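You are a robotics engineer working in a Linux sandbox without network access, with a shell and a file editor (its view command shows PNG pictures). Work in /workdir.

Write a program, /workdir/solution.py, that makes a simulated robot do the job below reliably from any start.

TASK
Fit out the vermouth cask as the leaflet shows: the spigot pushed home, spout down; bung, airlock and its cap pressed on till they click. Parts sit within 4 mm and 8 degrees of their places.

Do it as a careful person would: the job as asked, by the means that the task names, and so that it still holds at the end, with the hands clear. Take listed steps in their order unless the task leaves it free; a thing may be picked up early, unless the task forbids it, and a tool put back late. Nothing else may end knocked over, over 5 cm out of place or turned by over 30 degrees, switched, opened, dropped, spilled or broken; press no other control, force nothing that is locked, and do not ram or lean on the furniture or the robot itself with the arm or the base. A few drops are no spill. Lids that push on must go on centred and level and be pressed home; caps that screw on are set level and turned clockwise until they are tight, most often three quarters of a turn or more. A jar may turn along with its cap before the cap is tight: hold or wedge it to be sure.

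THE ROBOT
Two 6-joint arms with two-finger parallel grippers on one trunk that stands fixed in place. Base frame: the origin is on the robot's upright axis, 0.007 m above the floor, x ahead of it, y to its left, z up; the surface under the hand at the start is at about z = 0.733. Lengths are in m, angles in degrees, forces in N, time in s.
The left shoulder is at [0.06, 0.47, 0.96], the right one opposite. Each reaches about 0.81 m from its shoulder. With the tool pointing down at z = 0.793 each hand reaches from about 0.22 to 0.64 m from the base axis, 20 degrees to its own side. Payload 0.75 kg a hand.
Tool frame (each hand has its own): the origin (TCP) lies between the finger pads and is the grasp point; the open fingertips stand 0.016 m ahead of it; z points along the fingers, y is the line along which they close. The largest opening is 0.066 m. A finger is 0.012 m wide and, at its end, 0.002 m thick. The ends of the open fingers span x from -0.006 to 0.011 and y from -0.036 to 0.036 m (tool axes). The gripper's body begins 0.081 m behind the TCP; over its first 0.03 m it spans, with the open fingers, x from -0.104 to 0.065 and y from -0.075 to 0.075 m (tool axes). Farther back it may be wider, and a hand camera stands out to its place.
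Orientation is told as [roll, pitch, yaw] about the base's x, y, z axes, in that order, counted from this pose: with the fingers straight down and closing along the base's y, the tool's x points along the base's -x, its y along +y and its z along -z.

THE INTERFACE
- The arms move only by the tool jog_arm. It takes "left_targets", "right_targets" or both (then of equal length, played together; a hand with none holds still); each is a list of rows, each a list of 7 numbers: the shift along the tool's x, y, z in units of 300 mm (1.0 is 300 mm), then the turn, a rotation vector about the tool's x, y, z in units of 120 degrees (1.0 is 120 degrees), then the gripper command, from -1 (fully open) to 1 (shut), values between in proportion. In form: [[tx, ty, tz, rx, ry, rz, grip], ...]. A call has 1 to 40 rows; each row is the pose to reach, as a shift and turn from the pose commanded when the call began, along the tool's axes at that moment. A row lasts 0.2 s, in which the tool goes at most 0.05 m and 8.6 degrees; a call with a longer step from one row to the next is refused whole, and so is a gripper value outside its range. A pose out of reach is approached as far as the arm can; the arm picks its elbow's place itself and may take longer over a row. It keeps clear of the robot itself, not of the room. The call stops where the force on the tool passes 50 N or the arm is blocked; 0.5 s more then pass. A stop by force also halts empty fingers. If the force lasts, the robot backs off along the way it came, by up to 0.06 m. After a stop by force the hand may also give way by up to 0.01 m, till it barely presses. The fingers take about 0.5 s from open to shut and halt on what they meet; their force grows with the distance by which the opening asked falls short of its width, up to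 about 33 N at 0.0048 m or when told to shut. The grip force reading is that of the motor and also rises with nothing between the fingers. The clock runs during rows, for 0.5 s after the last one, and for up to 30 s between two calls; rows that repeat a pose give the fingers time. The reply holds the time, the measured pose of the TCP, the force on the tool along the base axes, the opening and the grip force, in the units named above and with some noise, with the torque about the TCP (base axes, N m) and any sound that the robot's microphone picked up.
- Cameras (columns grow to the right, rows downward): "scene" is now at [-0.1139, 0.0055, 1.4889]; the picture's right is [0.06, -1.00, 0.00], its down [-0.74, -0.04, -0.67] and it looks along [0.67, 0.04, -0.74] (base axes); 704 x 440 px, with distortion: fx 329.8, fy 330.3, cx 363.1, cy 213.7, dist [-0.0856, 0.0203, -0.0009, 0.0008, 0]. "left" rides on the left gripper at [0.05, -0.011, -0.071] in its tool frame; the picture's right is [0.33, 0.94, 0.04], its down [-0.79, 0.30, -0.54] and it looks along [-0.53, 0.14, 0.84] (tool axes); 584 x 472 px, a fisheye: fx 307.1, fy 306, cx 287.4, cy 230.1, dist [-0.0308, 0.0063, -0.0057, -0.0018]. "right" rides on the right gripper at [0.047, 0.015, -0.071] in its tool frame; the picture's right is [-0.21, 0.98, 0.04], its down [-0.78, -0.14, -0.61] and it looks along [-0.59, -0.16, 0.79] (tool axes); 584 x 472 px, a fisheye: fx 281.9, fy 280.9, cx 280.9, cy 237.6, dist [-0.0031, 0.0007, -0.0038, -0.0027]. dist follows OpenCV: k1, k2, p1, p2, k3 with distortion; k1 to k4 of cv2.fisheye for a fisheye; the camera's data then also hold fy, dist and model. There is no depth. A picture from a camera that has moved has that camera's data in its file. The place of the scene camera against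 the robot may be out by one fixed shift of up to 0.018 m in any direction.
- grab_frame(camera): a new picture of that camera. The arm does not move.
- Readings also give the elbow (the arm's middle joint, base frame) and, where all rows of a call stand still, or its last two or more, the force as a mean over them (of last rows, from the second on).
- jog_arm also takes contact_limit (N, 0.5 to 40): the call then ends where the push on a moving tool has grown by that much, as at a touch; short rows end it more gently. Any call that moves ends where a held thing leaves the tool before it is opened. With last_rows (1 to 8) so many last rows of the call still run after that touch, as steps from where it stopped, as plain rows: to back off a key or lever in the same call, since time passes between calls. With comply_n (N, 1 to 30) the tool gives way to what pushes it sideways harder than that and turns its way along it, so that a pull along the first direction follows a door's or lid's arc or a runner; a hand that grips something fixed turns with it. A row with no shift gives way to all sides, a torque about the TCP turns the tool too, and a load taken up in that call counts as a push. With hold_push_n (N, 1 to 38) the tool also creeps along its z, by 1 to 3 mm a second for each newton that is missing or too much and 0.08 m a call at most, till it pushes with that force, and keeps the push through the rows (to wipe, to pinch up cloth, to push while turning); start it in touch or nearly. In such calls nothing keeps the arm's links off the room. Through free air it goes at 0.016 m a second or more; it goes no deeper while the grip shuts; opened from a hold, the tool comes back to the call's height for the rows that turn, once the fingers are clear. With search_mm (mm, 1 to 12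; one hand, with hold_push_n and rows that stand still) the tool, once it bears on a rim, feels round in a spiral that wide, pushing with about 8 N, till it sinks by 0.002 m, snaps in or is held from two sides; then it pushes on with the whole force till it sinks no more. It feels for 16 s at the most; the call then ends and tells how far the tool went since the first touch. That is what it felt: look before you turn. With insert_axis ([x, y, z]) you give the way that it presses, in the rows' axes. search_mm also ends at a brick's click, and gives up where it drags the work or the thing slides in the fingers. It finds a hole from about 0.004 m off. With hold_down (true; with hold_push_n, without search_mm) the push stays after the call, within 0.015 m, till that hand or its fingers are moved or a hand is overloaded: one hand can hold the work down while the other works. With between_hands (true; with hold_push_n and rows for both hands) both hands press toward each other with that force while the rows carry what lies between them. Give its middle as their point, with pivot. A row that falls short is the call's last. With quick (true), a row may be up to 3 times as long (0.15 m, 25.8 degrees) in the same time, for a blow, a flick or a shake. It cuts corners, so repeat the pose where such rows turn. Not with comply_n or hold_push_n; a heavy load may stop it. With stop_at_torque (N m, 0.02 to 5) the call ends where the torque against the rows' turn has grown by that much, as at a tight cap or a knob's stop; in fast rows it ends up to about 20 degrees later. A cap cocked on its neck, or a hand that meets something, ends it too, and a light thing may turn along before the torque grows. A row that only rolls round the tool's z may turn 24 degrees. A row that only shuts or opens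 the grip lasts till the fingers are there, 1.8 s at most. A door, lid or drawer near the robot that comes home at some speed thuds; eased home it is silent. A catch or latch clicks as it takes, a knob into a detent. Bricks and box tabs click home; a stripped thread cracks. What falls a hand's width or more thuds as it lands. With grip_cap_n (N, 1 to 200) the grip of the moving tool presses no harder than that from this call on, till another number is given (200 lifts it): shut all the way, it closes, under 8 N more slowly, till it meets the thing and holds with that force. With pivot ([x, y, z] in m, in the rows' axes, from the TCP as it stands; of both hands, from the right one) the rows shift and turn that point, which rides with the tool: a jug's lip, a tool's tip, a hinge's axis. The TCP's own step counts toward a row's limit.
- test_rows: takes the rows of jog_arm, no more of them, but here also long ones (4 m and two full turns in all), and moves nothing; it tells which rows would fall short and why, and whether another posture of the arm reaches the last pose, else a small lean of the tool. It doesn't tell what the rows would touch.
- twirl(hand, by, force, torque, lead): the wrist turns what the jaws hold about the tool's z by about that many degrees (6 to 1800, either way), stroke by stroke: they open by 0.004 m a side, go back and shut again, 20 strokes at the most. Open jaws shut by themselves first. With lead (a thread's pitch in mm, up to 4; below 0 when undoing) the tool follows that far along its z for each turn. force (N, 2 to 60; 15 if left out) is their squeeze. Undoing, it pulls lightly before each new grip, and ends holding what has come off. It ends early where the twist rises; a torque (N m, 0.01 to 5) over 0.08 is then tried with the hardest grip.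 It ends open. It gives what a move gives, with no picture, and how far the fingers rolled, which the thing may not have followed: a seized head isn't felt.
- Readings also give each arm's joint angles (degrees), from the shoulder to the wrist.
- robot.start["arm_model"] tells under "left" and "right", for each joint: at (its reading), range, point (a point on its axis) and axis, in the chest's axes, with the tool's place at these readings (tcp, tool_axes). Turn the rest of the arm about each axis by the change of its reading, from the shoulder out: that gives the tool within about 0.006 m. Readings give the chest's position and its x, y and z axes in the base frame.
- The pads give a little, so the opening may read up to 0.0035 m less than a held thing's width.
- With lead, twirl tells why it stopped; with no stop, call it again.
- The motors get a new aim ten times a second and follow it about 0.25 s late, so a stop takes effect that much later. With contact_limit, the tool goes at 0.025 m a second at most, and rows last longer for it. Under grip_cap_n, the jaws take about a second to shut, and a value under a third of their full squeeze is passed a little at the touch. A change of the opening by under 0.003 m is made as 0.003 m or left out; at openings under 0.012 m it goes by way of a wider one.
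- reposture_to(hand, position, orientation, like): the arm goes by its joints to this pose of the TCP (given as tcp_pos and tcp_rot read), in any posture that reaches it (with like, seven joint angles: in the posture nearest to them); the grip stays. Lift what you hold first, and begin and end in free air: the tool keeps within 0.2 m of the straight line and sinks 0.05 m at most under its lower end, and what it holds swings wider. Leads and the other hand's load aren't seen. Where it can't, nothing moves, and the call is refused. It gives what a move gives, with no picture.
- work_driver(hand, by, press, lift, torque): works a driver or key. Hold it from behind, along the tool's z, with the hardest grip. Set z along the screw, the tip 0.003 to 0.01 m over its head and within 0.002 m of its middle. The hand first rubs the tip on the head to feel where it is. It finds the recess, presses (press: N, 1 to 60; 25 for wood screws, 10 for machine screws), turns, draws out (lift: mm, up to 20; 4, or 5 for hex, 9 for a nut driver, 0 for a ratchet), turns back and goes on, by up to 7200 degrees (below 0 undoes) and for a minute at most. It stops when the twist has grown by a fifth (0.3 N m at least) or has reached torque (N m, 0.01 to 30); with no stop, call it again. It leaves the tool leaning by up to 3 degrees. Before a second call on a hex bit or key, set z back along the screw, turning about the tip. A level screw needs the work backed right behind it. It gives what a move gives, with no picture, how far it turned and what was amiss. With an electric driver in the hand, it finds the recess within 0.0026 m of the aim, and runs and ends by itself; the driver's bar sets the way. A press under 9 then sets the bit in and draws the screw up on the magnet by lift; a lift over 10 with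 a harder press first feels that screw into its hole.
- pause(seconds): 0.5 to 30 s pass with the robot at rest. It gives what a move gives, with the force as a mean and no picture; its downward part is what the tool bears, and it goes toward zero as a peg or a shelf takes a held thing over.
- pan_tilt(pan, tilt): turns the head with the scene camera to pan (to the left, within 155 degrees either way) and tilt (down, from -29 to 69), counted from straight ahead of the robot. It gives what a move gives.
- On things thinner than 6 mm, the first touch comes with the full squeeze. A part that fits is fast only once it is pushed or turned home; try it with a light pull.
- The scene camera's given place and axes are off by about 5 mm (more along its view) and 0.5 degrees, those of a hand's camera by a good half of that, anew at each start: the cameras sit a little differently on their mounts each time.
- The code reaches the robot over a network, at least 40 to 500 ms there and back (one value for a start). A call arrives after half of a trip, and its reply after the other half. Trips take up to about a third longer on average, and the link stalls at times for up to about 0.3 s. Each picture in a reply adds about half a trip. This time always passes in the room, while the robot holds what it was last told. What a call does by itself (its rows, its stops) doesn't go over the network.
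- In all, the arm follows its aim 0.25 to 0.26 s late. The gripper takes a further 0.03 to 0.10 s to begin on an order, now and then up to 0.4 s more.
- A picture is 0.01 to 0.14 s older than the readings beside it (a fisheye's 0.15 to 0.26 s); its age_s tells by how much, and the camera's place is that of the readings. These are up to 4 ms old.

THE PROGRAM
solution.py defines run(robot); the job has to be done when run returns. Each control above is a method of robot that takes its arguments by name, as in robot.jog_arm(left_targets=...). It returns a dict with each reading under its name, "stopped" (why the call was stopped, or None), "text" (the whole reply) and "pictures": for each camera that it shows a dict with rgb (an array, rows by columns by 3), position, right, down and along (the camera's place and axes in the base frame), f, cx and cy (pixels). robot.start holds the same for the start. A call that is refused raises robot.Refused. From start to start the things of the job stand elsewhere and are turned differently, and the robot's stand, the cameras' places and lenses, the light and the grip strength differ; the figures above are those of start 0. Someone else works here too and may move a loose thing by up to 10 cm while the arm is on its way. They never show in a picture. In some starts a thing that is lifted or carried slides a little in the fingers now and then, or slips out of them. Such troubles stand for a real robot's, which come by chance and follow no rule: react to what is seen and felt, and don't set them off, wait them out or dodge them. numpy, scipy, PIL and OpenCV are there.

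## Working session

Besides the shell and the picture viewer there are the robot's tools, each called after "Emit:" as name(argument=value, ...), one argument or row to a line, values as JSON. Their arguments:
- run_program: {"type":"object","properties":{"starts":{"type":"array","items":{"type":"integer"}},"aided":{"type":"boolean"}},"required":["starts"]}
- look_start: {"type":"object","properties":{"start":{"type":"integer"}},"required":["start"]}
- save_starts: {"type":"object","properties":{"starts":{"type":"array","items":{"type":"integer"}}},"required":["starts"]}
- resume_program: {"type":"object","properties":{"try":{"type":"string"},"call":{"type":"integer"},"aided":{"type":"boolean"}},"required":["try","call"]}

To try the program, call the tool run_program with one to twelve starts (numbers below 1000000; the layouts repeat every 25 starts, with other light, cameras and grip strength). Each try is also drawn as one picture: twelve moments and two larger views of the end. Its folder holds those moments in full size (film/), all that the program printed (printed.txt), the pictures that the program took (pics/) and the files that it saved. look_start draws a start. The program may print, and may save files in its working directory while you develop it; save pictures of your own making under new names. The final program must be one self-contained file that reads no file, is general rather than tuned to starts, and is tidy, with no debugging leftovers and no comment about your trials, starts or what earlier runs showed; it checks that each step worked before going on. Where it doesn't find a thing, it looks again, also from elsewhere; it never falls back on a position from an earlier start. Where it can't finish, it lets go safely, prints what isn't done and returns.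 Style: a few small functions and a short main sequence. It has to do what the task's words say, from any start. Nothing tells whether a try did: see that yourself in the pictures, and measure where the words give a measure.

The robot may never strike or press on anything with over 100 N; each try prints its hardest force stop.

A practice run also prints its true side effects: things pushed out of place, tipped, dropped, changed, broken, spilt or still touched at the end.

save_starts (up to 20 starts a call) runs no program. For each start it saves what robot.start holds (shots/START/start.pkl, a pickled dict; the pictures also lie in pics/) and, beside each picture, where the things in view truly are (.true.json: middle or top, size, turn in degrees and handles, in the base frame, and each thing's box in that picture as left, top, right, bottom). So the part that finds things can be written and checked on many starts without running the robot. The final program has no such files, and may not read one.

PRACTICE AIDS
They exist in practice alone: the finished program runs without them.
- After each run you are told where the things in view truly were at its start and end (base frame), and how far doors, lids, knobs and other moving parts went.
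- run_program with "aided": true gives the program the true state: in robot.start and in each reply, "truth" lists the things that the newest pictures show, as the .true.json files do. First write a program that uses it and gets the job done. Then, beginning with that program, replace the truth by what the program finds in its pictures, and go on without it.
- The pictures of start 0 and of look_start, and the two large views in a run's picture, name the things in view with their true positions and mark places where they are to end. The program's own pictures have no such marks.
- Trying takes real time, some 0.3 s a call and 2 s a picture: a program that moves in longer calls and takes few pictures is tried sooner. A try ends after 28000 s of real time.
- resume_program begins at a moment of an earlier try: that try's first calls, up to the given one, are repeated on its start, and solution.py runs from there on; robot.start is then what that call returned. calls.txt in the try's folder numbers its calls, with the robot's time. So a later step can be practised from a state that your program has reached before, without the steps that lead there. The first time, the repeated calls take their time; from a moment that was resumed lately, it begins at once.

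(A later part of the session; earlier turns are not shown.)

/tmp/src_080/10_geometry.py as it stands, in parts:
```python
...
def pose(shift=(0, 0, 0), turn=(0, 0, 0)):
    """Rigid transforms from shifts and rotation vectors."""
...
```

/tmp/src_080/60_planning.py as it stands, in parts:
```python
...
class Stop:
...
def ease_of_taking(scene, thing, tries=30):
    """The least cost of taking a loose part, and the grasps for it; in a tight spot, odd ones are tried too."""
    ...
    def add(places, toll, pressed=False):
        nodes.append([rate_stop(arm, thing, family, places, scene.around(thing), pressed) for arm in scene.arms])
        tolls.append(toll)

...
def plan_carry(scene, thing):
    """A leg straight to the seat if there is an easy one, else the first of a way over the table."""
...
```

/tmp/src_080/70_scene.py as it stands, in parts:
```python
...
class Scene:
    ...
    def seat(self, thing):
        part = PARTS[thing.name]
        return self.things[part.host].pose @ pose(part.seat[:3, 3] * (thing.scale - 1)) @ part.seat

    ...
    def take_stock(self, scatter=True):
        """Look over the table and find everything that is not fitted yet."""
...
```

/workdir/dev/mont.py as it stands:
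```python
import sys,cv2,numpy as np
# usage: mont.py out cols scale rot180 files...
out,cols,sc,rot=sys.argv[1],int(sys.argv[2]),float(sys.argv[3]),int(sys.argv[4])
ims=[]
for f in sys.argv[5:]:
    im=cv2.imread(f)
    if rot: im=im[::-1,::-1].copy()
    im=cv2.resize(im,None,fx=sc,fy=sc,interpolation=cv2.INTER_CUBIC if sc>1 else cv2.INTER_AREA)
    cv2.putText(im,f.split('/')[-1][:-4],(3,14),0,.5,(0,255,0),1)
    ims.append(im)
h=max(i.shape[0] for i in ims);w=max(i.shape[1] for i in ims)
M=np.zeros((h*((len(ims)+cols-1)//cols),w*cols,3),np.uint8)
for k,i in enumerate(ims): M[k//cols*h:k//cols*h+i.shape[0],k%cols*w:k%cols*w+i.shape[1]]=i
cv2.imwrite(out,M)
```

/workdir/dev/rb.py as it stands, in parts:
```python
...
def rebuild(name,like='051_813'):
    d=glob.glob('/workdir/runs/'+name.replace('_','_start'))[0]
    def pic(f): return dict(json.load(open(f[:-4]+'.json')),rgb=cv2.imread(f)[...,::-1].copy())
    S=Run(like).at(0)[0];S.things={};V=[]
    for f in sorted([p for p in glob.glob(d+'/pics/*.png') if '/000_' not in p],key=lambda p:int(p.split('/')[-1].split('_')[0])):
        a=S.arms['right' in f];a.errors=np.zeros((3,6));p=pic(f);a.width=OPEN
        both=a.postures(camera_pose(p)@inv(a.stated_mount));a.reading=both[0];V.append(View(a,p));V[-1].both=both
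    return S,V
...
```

```bash
cd /workdir; cd runs/080_start1208; ls pics/*.png | xargs -n1 basename | sed 's/.png//' | tr '\n' ' '; echo; ls -la --time-style=full-iso pics/*.png | awk '{print substr($7,1,8), $9}' | awk 'NR%8==0'; ls .link | head -5; ls .link | wc -l; cat ../../dev/rb.py; cat ../../dev/resume1108.py
```

```text
000_left 000_right 000_scene 010_left 014_left 018_left 021_left 027_left 033_left 037_left 042_left 049_right 053_right 057_right 060_right 066_right 072_right 075_right 081_right 089_left 098_left 100_left 105_left 112_left 118_left 127_left 129_left 133_left 139_left 145_left 156_left 158_left 162_left 173_left 182_right 190_right 197_right 206_left 216_left 218_left 222_left 232_left 238_left 252_left 255_left 259_left 262_left 264_left 269_left 272_left 277_left 283_right 286_right 289_right 293_right 294_right 299_right 302_right 307_right 313_left 316_left 319_left 322_left 327_left 331_left 334_left 338_left 344_right 347_right 351_right 354_right 355_right 360_right 364_right 368_right 374_left 377_left 380_left 383_left 387_left 392_left 395_left 399_left 404_right 407_right 411_right 415_right 416_right 421_right 424_right 428_right 434_left 437_left 440_left 443_left 447_left 451_left 455_left 459_left 464_right 467_right 471_right 474_right 475_right 482_right 485_right 489_right 495_left 499_left 502_left 505_left 509_left 513_left 516_left 520_left 526_right 529_right 533_right 536_right 537_right 542_right 545_right 549_right 555_left 558_left 562_left 565_left 566_left 571_left 574_left 578_left 584_right 587_right 591_right 594_right 598_right 602_right 606_right 610_right 616_left 620_left 623_left 626_left 630_left 634_left 637_left 641_left 646_right 650_right 653_right 656_right 661_right 664_right 667_right 671_right 677_left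 680_left 684_left 687_left 692_left 696_left 699_left 703_left 708_right 711_right 715_right 718_right 719_right 725_right 728_right 732_right 
00:00:00 pics/027_left.png
00:00:00 pics/066_right.png
00:00:00 pics/112_left.png
00:00:00 pics/158_left.png
00:00:00 pics/218_left.png
00:00:00 pics/264_left.png
00:00:00 pics/294_right.png
00:00:00 pics/327_left.png
00:00:00 pics/355_right.png
00:00:00 pics/387_left.png
00:00:00 pics/416_right.png
00:00:00 pics/447_left.png
00:00:00 pics/475_right.png
00:00:00 pics/509_left.png
00:00:00 pics/537_right.png
00:00:00 pics/566_left.png
00:00:00 pics/598_right.png
00:00:00 pics/630_left.png
00:00:00 pics/661_right.png
00:00:00 pics/692_left.png
00:00:00 pics/719_right.png
answer0
answer1
answer10
answer100
answer101
1346
# rebuild views of a run without recorder
from x import *
import json
def rebuild(name,like='051_813'):
    d=glob.glob('/workdir/runs/'+name.replace('_','_start'))[0]
    def pic(f): return dict(json.load(open(f[:-4]+'.json')),rgb=cv2.imread(f)[...,::-1].copy())
    S=Run(like).at(0)[0];S.things={};V=[]
    for f in sorted([p for p in glob.glob(d+'/pics/*.png') if '/000_' not in p],key=lambda p:int(p.split('/')[-1].split('_')[0])):
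        a=S.arms['right' in f];a.errors=np.zeros((3,6));p=pic(f);a.width=OPEN
        both=a.postures(camera_pose(p)@inv(a.stated_mount));a.reading=both[0];V.append(View(a,p));V[-1].both=both
    return S,V
if __name__=='__main__':
    S,V=rebuild('050_813');R=Run('051_813').at(1)[0]
    for a,b in zip(S.arms,R.arms): a.errors=b.errors
    for v in V:v.locate()
    S.things=R.things;cases=[]
    for k in(96,116,133,150,167,184,201,221):
        W=V[k:k+16];cask=replace(S.things['cask'],pose=find_cask(W).pose);known=[PLATFORM,cask,S.things['leaflet'],S.things['block']]
        S.things['cask']=cask
        for n in('cup','spigot','handle'): S.things[n]=replace(S.things[n],pose=S.seat(S.things[n]));known.append(S.things[n])
        cases.append((W,known,S.things['bung']))
    pickle.dump(cases,open('/tmp/bung.pkl','wb'))

@_wrap(Scene,'__init__')
def _(f,S,robot):
    for side in('left','right'): robot.start.setdefault('pictures',{}).update(robot.grab_frame(camera=side)['pictures'])
    f(S,robot);_ST['S']=S
@_wrap(Scene,'get_bearings')
def _(f,S,V):
    f(S,V)
    for n in('cup','spigot','handle','bung'):
        t=S.things[n]=Thing(n,PARTS[n].shape,np.eye(4),S.things['cask'].scale);t.pose=S.seat(t);S.fitted.add(t)
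    t.snapped=True
```

```bash
cd /workdir; sed -n 244,258p solution.py; sed -n 915,1375p solution.py
```

```text
AROUND = np.arange(0, 360, 15) * DEG
ALONG_X, ALONG_Y = AROUND[6::12], AROUND[::12]
HOLDS = {  # where a thing may be pinched: height, thickness there, depth in the jaws, and the ways they may close
    'cask': [(191.5, 38.2, 0, ALONG_X)],
    'cup': [(18, 51, 0, AROUND)],
    'spigot': [(50, 19, 0, AROUND), (58, 19, 0, AROUND)],
    'handle': [(33, 8.2, 0, ALONG_X), (31, 33.6, 0, ALONG_Y)],
    'bung': [(20, 34, 0, AROUND), (22.5, 34, 0, AROUND)],
    'airlock': [(height, 38, bite, AROUND) for height in (38, 52) for bite in (0, 8)] + [(7, 7.6, 0, AROUND)],
    'float': [(49, 9, 0, AROUND), (24, 25, 0, AROUND)],
    'cap': [(19, 31.6, 0, AROUND), (22, 31.6, 0, AROUND), (5, 44.8, 0, AROUND)],
}
PRESSES = {'bung': (26, 18), 'airlock': (62, 24), 'cap': (25.4, 18)}  # height and spread of fingertips that bear on top


FINGER_BALLS = np.concatenate([np.linspace(tip, base, 9) for tip, base in [
    ((-.5, 1, 15.5, 1), (-17, 10, -33, 7)), ((6, 1, 15.5, 1), (21, 10, -33, 7)), ((2.5, 1, 15.5, 1), (2, 17, -35, 13))]]
    + [box((-9, 14), [16], (-45, -62), [15])])
HAND_BALLS = np.r_[FINGER_BALLS, FINGER_BALLS * [1, -1, 1, 1],
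                   box((-8, 6), range(-60, 61, 15), [-86], [15]), box((-19, 17), (-72, 72), (-94, -77), [4]),
                   box([-96], (-10, 10), [-107], [16]), box([-77], (-10, 10), [-116], [16]),
                   [(-52, 0, -123, 15), (-20, 3, -115, 24), (0, 3, -115, 24), (0, 0, -150, 36), (0, 0, -180, 30), (0, 0, -200, 32)]]
JAW_TRAVEL = np.outer(np.sign(HAND_BALLS[:, 1]) * (HAND_BALLS[:, 2] > -70), Y / 2)
FOREARM_BALLS = np.r_[box([0], [0], range(0, 270, 30), [34]), [(0, 0, 272, 40)]]
PITCHES = np.arange(-130, 131, 10) * DEG
BACK_OFF, LIFT, PLAY = 45, 35, 16


def hand_balls(widths):
    return HAND_BALLS[:, :3] + np.multiply.outer(np.minimum(widths, OPEN), JAW_TRAVEL)


def clearance(arm, joints, widths, things, load=np.zeros((0, 3))):
    """For each posture, the least gap between the things and the hand, its camera, its load or the forearm."""
    frames = chain(arm.base, joints)
    centres = np.concatenate([apply(frames[5], hand_balls(widths)), apply(frames[5], [apply(arm.mount, -11 * Z), *load]),
                              apply(frames[2], FOREARM_BALLS[:, :3])], -2)
    radii = np.r_[HAND_BALLS[:, 3], 14, np.zeros(len(load)), FOREARM_BALLS[:, 3]]
    return np.min([(thing.distance(centres, 70) - radii).min(-1) for thing in things], axis=0)


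def rate(arm, tools, widths, things):
    """Cost and postures of short runs of tool poses (stations x runs), with the jaws' widths."""
    options = arm.postures(np.array(tools))
    margins = np.minimum(options - JOINT_RANGE[0], JOINT_RANGE[1] - options)
    strain = np.exp(-np.abs(margins) / (8 * DEG)).sum(3) + 2 * np.exp(-(options[..., 4] / (14 * DEG)) ** 2)
    strain += np.exp((32 - options[..., 2] / DEG) / 8)  # a stretched arm has no reach to spare
    swing = np.abs(np.diff(options, axis=1)).max((1, 3), initial=0)
    costs = np.where((margins > 0).all((1, 3)) & (swing < 1), strain.max(1) + swing ** 2, np.inf)
    postures = np.where((costs[0] <= costs[1])[:, None], *np.nan_to_num(options))
    costs = costs.min(0)
    for joints, width in zip(postures, np.broadcast_to(widths, postures.shape[:2])):
        fine = np.isfinite(costs)
        if fine.any():
            gaps = clearance(arm, joints[fine], width[fine], things)
            costs[fine] += np.where(gaps > .5, 2.5 / (np.abs(gaps) + .5), np.inf)
    return costs, postures


def arch(arm, ends, shifts):
    """A smooth way between two postures, drawn towards the places that lie so far off their own."""
    options = np.nan_to_num(arm.postures(pose(shifts) @ arm.tool_at(ends)) - ends)
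    pulls = np.clip(ends + options[norm(options, axis=2).argmin(0), [0, 1]].clip(-1, 1), *JOINT_RANGE)
    knots = np.array([ends[0], *pulls.repeat(2, 0), ends[1]])[:, None]
    share = np.linspace(0, 1, int(np.abs(np.diff(knots, axis=0)).sum(0).max() / (5 * DEG)) + 5)[:, None]
    while len(knots) > 1:
        knots = knots[:-1] + np.diff(knots, axis=0) * (share - .1 * np.sin(2 * np.pi * share))
    return knots[0]


def route(arm, goal, things):
    """A clear way through joint space: straight if it can be, else arched as little as needed."""
    ends = np.array([arm.joints, goal])
    load = apply(arm.grasp, arm.load.shape.corners[::3] * arm.load.scale) if arm.load else []
    room = clearance(arm, ends, arm.width, things, load)
    for ample, height in product((18, 10, 5), np.linspace(0, 350, 150)):
        path = arch(arm, ends, height * DICE.normal(Z, .4, (2, 3)))
        dense = ndimage.zoom(path, (2.5, 1), order=1, mode='nearest')
        places = arm.tool_at(dense)[:, :3, 3]
        needed = np.minimum(ample, (room - 3 + .1 * norm(places[:, None] - places[[0, -1]], axis=2)).min(1))
        if (clearance(arm, dense, arm.width, things, load) > needed).all():
            return path[1:]
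    raise Setback(f'no clear way for the {arm.side} arm')


def grasps(scene, thing, odd=False):
    """Tool poses in a thing's frame that pinch it across its axis, with their widths and costs; odd ones lie in between.

    Thin holds cost more where the fingers hide them from the camera, as do loose holds and those like failed ones."""
    turn, lean, shallow = DICE.uniform(0, [15 * DEG, 10 * DEG, 6]) * odd
    ways = [(azimuth + turn * (sides is AROUND), height * thing.scale, width * thing.scale, bite - shallow, pitch + lean)
            for azimuth, (height, width, bite, sides), pitch in product(AROUND, HOLDS[thing.name], PITCHES) if azimuth in sides]
    azimuths, heights, widths, bites, pitches = np.transpose(ways)
    tools = pose(np.outer(heights, Z)) @ spin(Z, azimuths) @ spin(Y, pitches) @ FINGERS_DOWN @ pose(np.outer(bites, Z) - PINCH)
    gaps = (thing.distance(apply(thing.pose @ tools, hand_balls(widths + 5))) - HAND_BALLS[:, 3]).min(1)
    distrust = sum(1.5 * np.exp(-norm((tools[:, 2] - tool[2]) * [2, 2, 2, .1], axis=1) ** 2)
                   for other, tool in scene.letdowns if other is thing)
    looseness = shallow / 4 + (bites.max() - bites) / 8 + 7 * (heights < 10)
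    costs = (widths < 12) * np.exp(.3 + pitches / (25 * DEG)) + looseness + distrust
    return tools, widths, np.where(gaps > 2, costs, np.inf)


def pushes(cask):
    """Like grasps, but for setting the spread fingertips before the cask's head, low enough not to tip it."""
    heights, tilts, rolls = np.transpose(list(product((70, 85, 100), AROUND[1:6], ALONG_Y)))
    tips = pose((np.outer(heights, Z) - 98 * X) * cask.scale) @ spin(Y, -tilts) @ spin(Z, rolls)
    tools, widths = tips @ FINGERS_DOWN @ pose(-FINGER[0] * Z), np.full(len(tips), 26)
    gaps = (cask.distance(apply(cask.pose @ tools, hand_balls(widths + PLAY))) - HAND_BALLS[:, 3]).min(1)
    return tools, widths, np.where(gaps > 2, heights / 50, np.inf)


@dataclass
class Stop:
    """Ways for one arm to hold a part at one place; indexing picks one of them."""
    arm: Arm
    place: np.ndarray
    cost: np.ndarray
    tool: np.ndarray        # in the part's frame
    width: np.ndarray
    backed_off: np.ndarray  # the posture with the open hand clear of the part
    lifted: np.ndarray      # the posture with the part clear of the place

    def __getitem__(self, index):
        return Stop(self.arm, self.place, *(ways[index] for ways in list(vars(self).values())[2:]))


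def rate_stop(arm, thing, family, places, things, pressed=False):
    """Rate the grasps on a part that is taken or left at the first of the places, and moved by the others."""
    tools, widths, costs = family
    held = np.array(places)[:, None] @ tools
    tilt = np.arccos(np.clip(-held[..., 2, 2].max(0), -1, 1))
    fine, postures = np.isfinite(costs) & (tilt < 95 * DEG), np.zeros((len(places) + 3, len(tools), 6))
    looking_up = np.maximum(0, -held[0, :, 2, 0])
    costs = np.where(fine, costs + tilt ** 2 + looking_up * (1 + 2 * pressed * looking_up), np.inf)
    approach = [held[0, fine] @ pose(-back * Z) for back in (BACK_OFF, BACK_OFF / 2, 0)]
    jaws = [widths[fine] + PLAY] * 3 + [widths[fine]] * len(places)
    extra, postures[:, fine] = rate(arm, [*approach, *held[:, fine]], jaws, things)
    costs[fine] += extra + pressed * np.exp((58 - postures[2, fine, 2] / DEG) / 12)
    count = len(tools) // min(thing.shape.turns, len(AROUND))
    best = costs.reshape(-1, count).argmin(0) * count + np.arange(count)
    return Stop(arm, places[0], costs, tools, widths, postures[0], postures[-1])[best]


def lifting(place, way=LIFT * Z):
    return pose(np.outer([0, .5, 1], way)) @ place


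def ease_of_taking(scene, thing, tries=30):
    """The least cost of taking a loose part, and the grasps for it; in a tight spot, odd ones are tried too."""
    options, places = [], lifting(thing.pose)
    while len(options) < tries and all(cost > 6 for cost, _ in options):
        family = grasps(scene, thing, odd=bool(options))
        options.append((min(rate_stop(arm, thing, family, places, scene.around(thing)).cost.min() for arm in scene.arms), family))
    return min(options, key=lambda option: option[0])


def table_places(scene, thing):
    """For each of a part's stances, its usual one first, poses in which it could be set down."""
    for stance in sorted(stances(thing), key=lambda stance: round(abs(stance[2, 2] - PARTS[thing.name].stands))):
        yaws = [0] if thing.shape.turns == ROUND and abs(stance[2, 2]) > .99 else AROUND[::4]
        yield [pose(spot, yaw * Z) @ stance for spot, yaw in product(scene.free_spots(thing), yaws)]


def first_leg(scene, thing, family, stopovers, limit):
    """Start and end of the first leg on the easiest way to the seat, and whether that leg gets there.

    Sets of stopovers are added until a way is within the limit. A part that is not round may go in askew."""
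    part, seat, nodes, tolls = PARTS[thing.name], scene.seat(thing), [], []

    def add(places, toll, pressed=False):
        nodes.append([rate_stop(arm, thing, family, places, scene.around(thing), pressed) for arm in scene.arms])
        tolls.append(toll)

    add(lifting(thing.pose), 0)
    rolls = [0] if thing.shape.turns == ROUND else np.arange(-90, 91, 15) * DEG
    for roll in rolls:
        add(lifting(seat @ spin(Z, roll), (part.depth + 15) * seat[:3, 2]), 2 * bool(roll) + 2 * abs(roll), part.snaps)
    for places in stopovers:
        for place in places:
            add(lifting(place), 4)
        costs = np.array([np.r_[left.cost, right.cost] for left, right in nodes])
        legs = np.array([(costs + row).min(1) + tolls for row in costs])
        totals, previous = sparse.csgraph.dijkstra(legs, indices=0, return_predecessors=True)
        goal = end = 1 + totals[1:1 + len(rolls)].argmin()
        if totals[goal] < limit:
            while previous[end]:
                end = previous[end]
            return *easiest(zip(nodes[0], nodes[end]))[1:], end == goal


def plan_carry(scene, thing):
    """A leg straight to the seat if there is an easy one, else the first of a way over the table."""
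    for attempt in range(15):
        if leg := first_leg(scene, thing, grasps(scene, thing, odd=attempt > 0), [[]], 11):
            return leg
    for attempt in range(5):
        family = grasps(scene, thing, odd=True) if attempt else ease_of_taking(scene, thing)[1]
        if leg := first_leg(scene, thing, family, table_places(scene, thing), np.inf):
            return leg
    raise Setback(f'no hand can take the {thing.name} to its seat')


def easiest(legs):
    """Cost, start and end of the easiest of some legs, each a pair of stops, with its best grasp."""
    options = [(np.inf, None, None)]
    for start, end in legs:
        grasp = (start.cost + end.cost).argmin()
        options.append((start.cost[grasp] + end.cost[grasp], start[grasp], end[grasp]))
    return min(options, key=lambda option: option[0])


def plan_aside(scene, thing, later):
    """Start and end of a leg to a place on the table that is in the open now and in the later scene, if there is one."""
    family, things = ease_of_taking(scene, thing)[1], scene.around(thing)
    starts = [rate_stop(arm, thing, family, lifting(thing.pose), things) for arm in scene.arms]
    for places in table_places(later, thing):
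        cost, *leg = easiest((start, rate_stop(start.arm, thing, family, lifting(place), things + later.around(thing)))
                             for start, place in product(starts, places))
        if cost < np.inf:
            return leg


def plan_shift(scene, thing, family, place, pressed=False):
    """Start and end of a leg, if there is one, that slides or turns a thing towards a place as far as one grasp allows."""
    things, way = scene.around(thing), glide(thing.pose, nearest_alike(place, thing), 40)
    for count in range(len(way), 0, -1):
        places = [thing.pose, *way[:count]]
        cost, *leg = easiest((rate_stop(arm, thing, family, places, things, pressed),
                              rate_stop(arm, thing, family, places[::-1], things)) for arm in scene.arms)
        if cost < (25 if count > 1 else np.inf):
            return leg


# --------------------------------------------------------------------------- the scene

VIEWPOINTS = np.array([  # for the left hand: place, lean about x and y, and yaw; the right hand mirrors them
    (240, 300, 1060, 0, 15, -20), (220, 60, 1030, 0, 0, 0), (250, 120, 1050, -20, 15, 70), (420, 120, 1080, -10, 0, 50),
    (520, 260, 1080, 0, 0, -75), (500, 420, 1080, 15, -15, -150), (360, 500, 1080, -15, -25, -100),
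    (280, 500, 1070, 25, 15, -10)])
PARKED = (260, 420, 1070, 0, 0, 0)
SOUGHT = {'block': (BLOCK, 'wood'), 'rest': (REST, 'dark'),
          **{name: (PARTS[name].shape, PARTS[name].colour) for name in sorted(PARTS, key='airlock'.__eq__)}}
SEEN, FAINT = .3, {'airlock': .2, 'float': .2}  # the share of its outline that a thing must show
LIMITS = np.array([4.4, 4, 8 * DEG, 7 * DEG])  # sideways, outward, tilt and roll


class Scene:
    """The arms, where everything is, and which parts are fitted."""

    def __init__(self, robot):
        self.arms = [Arm(robot, 'left'), Arm(robot, 'right')]
        self.things, self.fitted, self.corrected, self.letdowns = {}, set(), [], []
        self.table_top, self.cask_place = None, None

    def around(self, thing=None):
        return [PLATFORM] + [other for other in self.things.values() or [UNSEEN] if other is not thing]

    def imagine(self, names, drawn_out=0):
        """The scene as it would be with these parts fitted and the cask slid lengthwise to so far in front of its place."""
        other, cask = copy(self), self.things['cask']
        way = (inv(cask.pose) @ self.cask_place)[0, 3] - drawn_out
        other.things = {**self.things, 'cask': replace(cask, pose=cask.pose @ pose(way * X))}
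        for name in names:
            other.things[name] = replace(self.things[name], pose=other.seat(self.things[name]))
        return other

    def seat(self, thing):
        part = PARTS[thing.name]
        return self.things[part.host].pose @ pose(part.seat[:3, 3] * (thing.scale - 1)) @ part.seat

    def misfit(self, thing):
        """How far a part is from home: sideways, outward, in tilt and in roll."""
        off = twist(inv(nearest_alike(self.seat(thing), thing)) @ thing.pose)
        return np.array([norm(off[:2]), off[2], norm(off[3:5]), abs(off[5])])

    def in_seat(self, thing):
        part = PARTS.get(thing.name)
        return thing.snapped or part and (np.abs(self.misfit(thing)) < [6, part.depth * thing.scale - 2, 25 * DEG, np.inf]).all()

    def is_home(self, thing):
        """Half of the limits is aimed for; a part gets more of them once it is fitted, or as it is corrected."""
        share = min(.9, .5 + .06 * self.corrected.count(thing) + .15 * (thing in self.fitted))
        limits = LIMITS if thing.name == 'cup' else LIMITS * [1.6, 1, 1, 1]  # the others are guided by their seats
        return thing.snapped if PARTS[thing.name].snaps else (np.abs(self.misfit(thing)) < share * limits).all()

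    def undone(self):
        return [name for name in PARTS if name not in self.things or not self.is_home(self.things[name])]

    def free_spots(self, thing):
        """Roomy places all over the table, well away from its edges."""
        spots = PLAN[::5, ::5].reshape(-1, 3) + self.things['table'].pose[:3, 3]
        spots = spots[overhang(spots, self.table_top) < -thing.shape.radius - 50]
        room = np.min([other.distance(spots + height * Z, 100) for other in self.around(thing) if other.name != 'table'
                       for height in (5, 50)], axis=0)
        while room.max() > thing.shape.radius + 10:
            yield spots[room.argmax()]
            room[norm(spots - spots[room.argmax()], axis=1) < 70] = 0

    def room_for_cask(self, drawn_out):
        cask = self.imagine([], drawn_out).things['cask']
        others = [thing for thing in self.things.values() if thing.name in SOUGHT and thing not in self.fitted]
        return cask.place(BOARD)[:, 0].min() > 180 and all(cask.distance(other.place(other.shape.inside)).min() > 6 for other in others)

    def hover(self, arm, viewpoint):
        x, y, z, roll, pitch, yaw = viewpoint * np.tile([1, arm.sign], 3)
        tool = pose((x, y, z), (roll * DEG, pitch * DEG, 0)) @ spin(Z, yaw * DEG) @ FINGERS_DOWN
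        if norm((tool - arm.tool)[:3, 3]) > 20:
            for posture in arm.postures(pose(np.outer(range(0, 100, 20), Z)) @ tool)[0]:
                if posture[2] > JOINT_RANGE[0, 2] and clearance(arm, posture[None], OPEN, self.around())[0] > 15:
                    return self.move(arm, posture)

    def move(self, arm, posture):
        arm.reset_aim()
        arm.follow(route(arm, posture, self.around(arm.load)))

    def travel(self, arm, posture):
        self.hover(self.arms[arm is self.arms[0]], PARKED)
        self.move(arm, posture)

    def survey(self, scatter):
        """Pictures from all over the table; with scatter, from fresh places."""
        views = []
        for arm, other in (self.arms, self.arms[::-1]):
            self.hover(other, PARKED)
            for viewpoint in VIEWPOINTS:
                self.hover(arm, viewpoint + scatter * DICE.uniform(-1, 1, 6) * [15, 30, 0, 5, 5, 15])
                if arm.grip < OPEN:
                    arm.set_grip(OPEN)
                views.append(arm.look())
        return views

    def take_stock(self, scatter=True):
        """Look over the table and find everything that is not fitted yet."""
        views = self.survey(scatter)
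        if self.things:
            self.update(self.things['cask'], find_cask(views, self.things['cask'].pose).pose)
        else:
            self.get_bearings(views)
        cask = self.things['cask']
        self.update(cask, self.spot_cask(views))
        known = [PLATFORM, cask, self.things['leaflet'], *self.fitted]
        chart = Chart(views, cask.pose[2, 3], known)
        self.table_top = chart.find_table(cask)
        for name, (shape, colour) in SOUGHT.items():
            thing = self.things.get(name) or Thing(name, shape, np.eye(4), cask.scale)
            if thing not in known:
                best = best_views(thing, views, known)
                seated = name in self.things and self.in_seat(thing)
                met, place = self.search_seated(thing, best) if seated else search(thing, best, known, (2, 2, 1, 1, 1, 6))
                if met < 1.6 * SEEN:
                    met, place = unless_clearly((met if seated else 0, place), find(thing, colour, chart, views, known))
                if met > FAINT.get(name, SEEN):
                    self.things[name], thing.pose = thing, place
                    if name in PARTS:
                        thing.pose = best_stance(thing, best_views(thing, views, known), known, cask.pose[2, 3])
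                    chart.erase(thing)
                    known.append(thing)
                elif name in PARTS:
                    raise Setback(f'the {name} was not found')

    def get_bearings(self, views):
        """Calibrate the arms, and find the cask, the table under it and the leaflet."""
        calibrate(self.arms, views, np.geomspace(.08, .006, 10))
        spots = calibrate(self.arms, views, np.geomspace(.01, .003, 6))
        cask = find_cask(views)
        leaflet = find_leaflet(spots, views, cask)
        calibrate(self.arms, views, np.geomspace(.006, .003, 4), [cask, leaflet])
        self.things = {'cask': cask, 'leaflet': leaflet, 'table': Thing('table', TABLE, pose(cask.pose[2, 3] * Z))}
        self.cask_place = cask.pose

    def riders(self, host):
        """The host and the parts that it carries."""
        found = [host]
        for thing in map(self.things.get, PARTS):
            if thing and self.in_seat(thing) and self.things[PARTS[thing.name].host] in found:
                found += [thing] * all(arm.load is not thing for arm in self.arms)
        return found

    def update(self, host, place):
        change = place @ inv(host.pose)
        for thing in self.riders(host):
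            thing.pose = change @ thing.pose

    def spot_cask(self, views, least=SEEN):
        """The pose of the cask in the views; its last one if they show too little of it."""
        cask, table = self.things['cask'], self.things['table'].pose
        level = table @ nudge(twist(inv(table) @ cask.pose) * [1, 1, 0, 0, 0, 1])
        met, place = search(replace(cask, pose=level), views, self.around(), (3, 3, .4, .2, .2, 1), tries=6)
        if met < least and sum(len(scan_edges(cask, view, self.around(), table)[0]) for view in views) > 30:
            raise Setback('the cask is not where it was')
        return place if met > .45 else cask.pose

    def search_seated(self, thing, views):
        """Search for a part in its seat, where it is mostly right home but may have been jolted."""
        sight = views, [other for other in self.around() if other not in self.riders(thing)]
        met, place = unless_clearly(search(thing, *sight, (1, 1, 2, 1.5, 1.5, 15), thing.pose, 12),
                                    search(thing, *sight, (3, 3, 4, 10, 10, 35), thing.pose, 30 * (thing.shape.turns < ROUND) + 2))
        off, play = twist(inv(self.seat(thing)) @ place), PARTS[thing.name].play
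        sunk = replace(thing, pose=self.seat(thing) @ nudge(off * [.5, .5, 0, 0, 0, 1]))
        return unless_clearly(search(sunk, *sight, (play, play, .3, .7, .7, 3), sunk.pose, 12), (met * (off[2] > -2), place))

    def watch(self, view, thing):
        """Bring the pose of a part up to date, in the hand, in its seat or on the table."""
        if thing is view.arm.load:
            met, place = search_held(thing, view, self.around())
        elif self.in_seat(thing):
            met, place = self.search_seated(thing, [view])
        else:
            met, place = search_lying(thing, [view], self.around(), self.things['table'].pose[2, 3], (6, 6, 1, 1.5, 1.5, 8))
        if met < FAINT.get(thing.name, SEEN):
            self.fitted.discard(thing)
            raise Setback(f'the {thing.name} is not where it should be')
        self.update(thing, place)
        if thing is view.arm.load:
            view.arm.grasp = inv(view.arm.tool) @ place


# ----------------------------------------------------------------------------- handling

def inspect(scene, arm, thing):
    """Look at a part at the cask, and at what it sits on unless that is fast."""
    view = arm.look()
    scene.update(scene.things['cask'], scene.spot_cask([view]))
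    if thing.name == 'handle':
        scene.watch(view, scene.things['spigot'])
    if thing.snapped:
        thing.pose = nearest_alike(scene.seat(thing), thing)
    else:
        scene.watch(view, thing)


def visit(scene, thing, stop):
    """Bring the open hand up to a part, and look at it from there."""
    stop.arm.set_grip(stop.width + PLAY)
    scene.travel(stop.arm, stop.backed_off)
    if scene.in_seat(thing):
        return inspect(scene, stop.arm, thing)
    view = stop.arm.look()
    scene.spot_cask([view], least=.2)
    scene.watch(view, thing)


def take(scene, thing, stop):
    arm, tool = stop.arm, thing.pose @ stop.tool
    scene.fitted.discard(thing)
    arm.line(tool @ pose(-25 * Z))
    arm.settle(tool)
    if norm((arm.tool - tool)[:3, 3]) < 5:
        arm.set_grip(0)
    if not stop.width / 2 < arm.width < stop.width + 4:
        let_go(arm)
        raise Setback(f'the {arm.side} hand missed the {thing.name}')
    arm.load, arm.grasp, arm.last_touched = thing, inv(arm.tool) @ thing.pose, thing


def let_go(arm):
    arm.load = None
    arm.set_grip(arm.width + 4.5)
    arm.set_grip(arm.width + PLAY - 3)
    arm.line(arm.tool @ pose(-BACK_OFF * Z), 8)


def hold_at(arm, place):
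    """The tool pose that brings the arm's load to a place."""
    return nearest_alike(place, arm.load) @ inv(arm.grasp)


def set_down(scene, thing, stop):
    arm = stop.arm
    scene.travel(arm, stop.lifted)
    with suppress(Setback):
        scene.watch(arm.look(), thing)
    arm.settle(hold_at(arm, pose(5 * Z) @ stop.place))
    arm.line(hold_at(arm, pose(-1 * Z) @ stop.place), 2)
    let_go(arm)
    scene.watch(arm.look(), thing)
```

```bash
cd /workdir/runs/080_start1208; python ../../dev/mont.py /tmp/m.png 4 0.7 0 pics/000_scene.png pics/{232_left,238_left,252_left,255_left,259_left,262_left,264_left,269_left,272_left,277_left,286_right}.png; ls .link | sed 's/[0-9]*$//' | sort | uniq -c; ls -la .link | sed -n '4,12p'; head -c 300 .link/answer240 | strings | head
```

```text
    672 answer
    672 call
      1 pid
      1 up
-rw-r--r-- 1 agent agent  3098 Jan  1  1970 answer0
-rw-r--r-- 1 agent agent  1567 Jan  1  1970 answer1
-rw-r--r-- 1 agent agent  1859 Jan  1  1970 answer10
-rw-r--r-- 1 agent agent    86 Jan  1  1970 answer100
-rw-r--r-- 1 agent agent  1871 Jan  1  1970 answer101
-rw-r--r-- 1 agent agent    86 Jan  1  1970 answer102
-rw-r--r-- 1 agent agent  1873 Jan  1  1970 answer103
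-rw-r--r-- 1 agent agent  1871 Jan  1  1970 answer104
-rw-r--r-- 1 agent agent    86 Jan  1  1970 answer105
bash: strings: command not found
```

View /tmp/m.png

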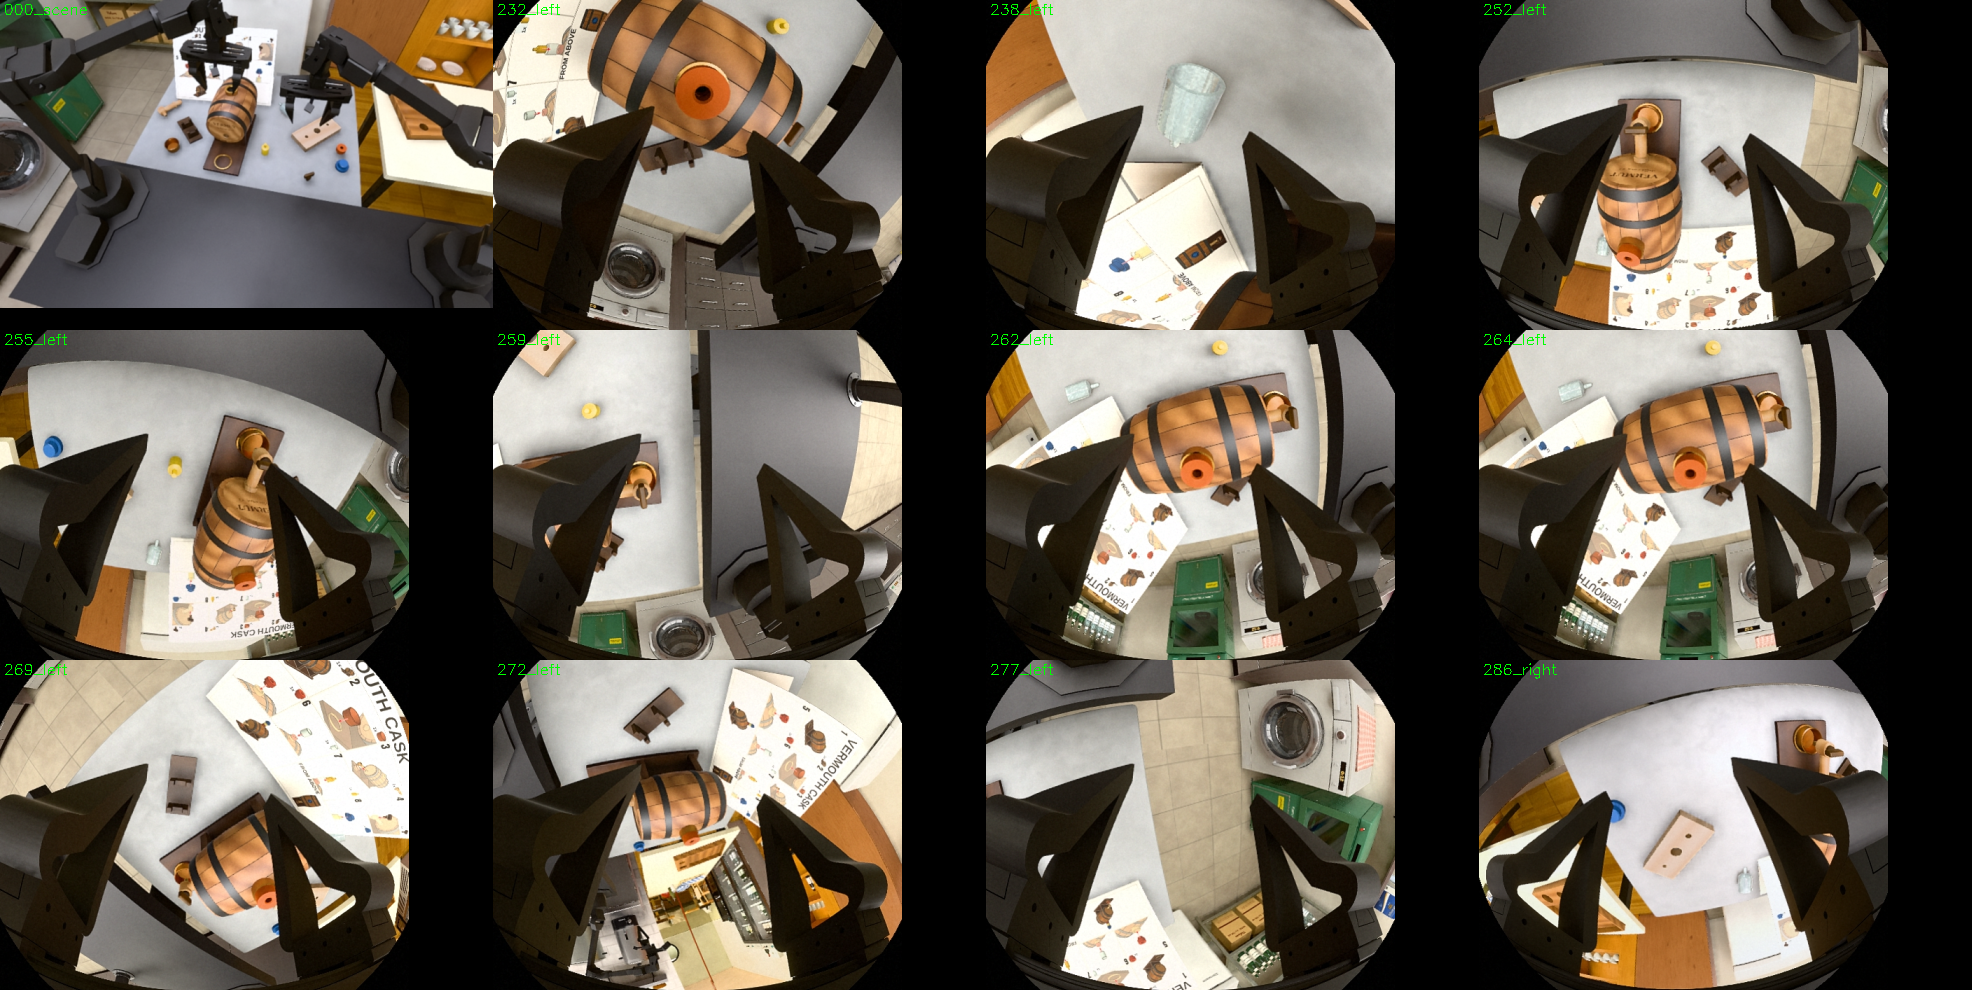

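```bash
cd /workdir/dev; diff -r ../src /tmp/src_080 && echo src same; cat > r1208.py <<'E'
from rb import *
S,V=rebuild('080_1208')
names=sorted([p.split('/')[-1] for p in glob.glob('/workdir/runs/080_start1208/pics/*.png') if '/000_' not in p])
S.fitted=set();S.corrected=[];S.letdowns=[]
for a in S.arms:a.load=None
t=time.time()
S.survey=lambda s:V[:16]
S.take_stock(False);print(time.time()-t,[a.errors for a in S.arms])
for n,t in S.things.items():print(n,t.pose[:3,3],t.pose[:3,2],t.scale)
first=S.things['airlock'].pose.copy()
for n in('cup','spigot','handle','bung'):
    t=S.things[n];t.pose=S.seat(t);S.fitted.add(t)
t.snapped=True
k=names.index('252_left.png');S.survey=lambda s:V[k:k+16]
S.take_stock();del S.survey
for n,t in S.things.items():print(n,t.pose[:3,3],t.pose[:3,2],t.scale)
pickle.dump((S,first),open('/tmp/s1208.pkl','wb'))
t=S.things['airlock'];print(ease_of_taking(S,t)[0])
try:print(plan_carry(S,t))
except Setback as e:print(e)
E
time python r1208.py
```

```text
src same
112.70791983604431 [array([[-0.9, -0.3, -0.1,  0. ,  0. , -0. ],
       [-0. , -0. , -0. ,  0. ,  0. , -0. ],
       [-3.1,  0.6, -0.7, -0. , -0. ,  0. ]]), array([[ 0.9,  0.3,  0.1,  0. , -0. , -0. ],
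       [-0. , -0. ,  0. ,  0. , -0. , -0.1],
       [ 4.7,  3.2, -2.2, -0. ,  0. , -0. ]])]
cask [454.  204.5 737.1] [0. 0. 1.] 1.0731288979414941
leaflet [592.1 295.7 736.5] [-0. -0.  1.] 0.9767315731781504
table [  0.   0. 737.] [0. 0. 1.] 1
block [ 497.8 -109.3  759.8] [ 0. -0. -1.] 1.0731288979414941
rest [417.3 382.4 736.7] [-0. -0.  1.] 1.0731288979414941
cup [324.  412.7 736. ] [-0. -0.  1.] 1.0731288979414941
spigot [551.9 470.6 749.8] [-0.8  0.6  0. ] 1.0731288979414941
handle [290.8 -92.5 736.7] [-0.  0.  1.] 1.0731288979414941
bung [ 432.7 -203.8  735.1] [-0.  0.  1.] 1.0731288979414941
float [371.9  71.1 737. ] [-0. -0.  1.] 1.0731288979414941
cap [ 367.4 -210.8  735.8] [-0.  0.  1.] 1.0731288979414941
airlock [616.4  55.9 756.9] [-0.6 -0.8 -0. ] 1.0731288979414941Traceback (most recent call last):
  File "/workdir/dev/r1208.py", line 15, in <module>
    S.take_stock();del S.survey
    ~~~~~~~~~~~~^^
  File "/workdir/src/70_scene.py", line 103, in take_stock
    self.update(self.things['cask'], find_cask(views, self.things['cask'].pose).pose)
                                     ~~~~~~~~~^^^^^^^^^^^^^^^^^^^^^^^^^^^^^^^^^
  File "/workdir/src/50_finding.py", line 147, in find_cask
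    return best_fit(options, views, [PLATFORM], (20, 20, 10, 0, 0, 10, .06), least=.45)
  File "/workdir/src/50_finding.py", line 122, in best_fit
    raise Setback(f'the {options[0].name} was not found')
x.Setback: the cask was not found

real	2m20.072s
user	2m25.669s
sys	0m6.423s
```

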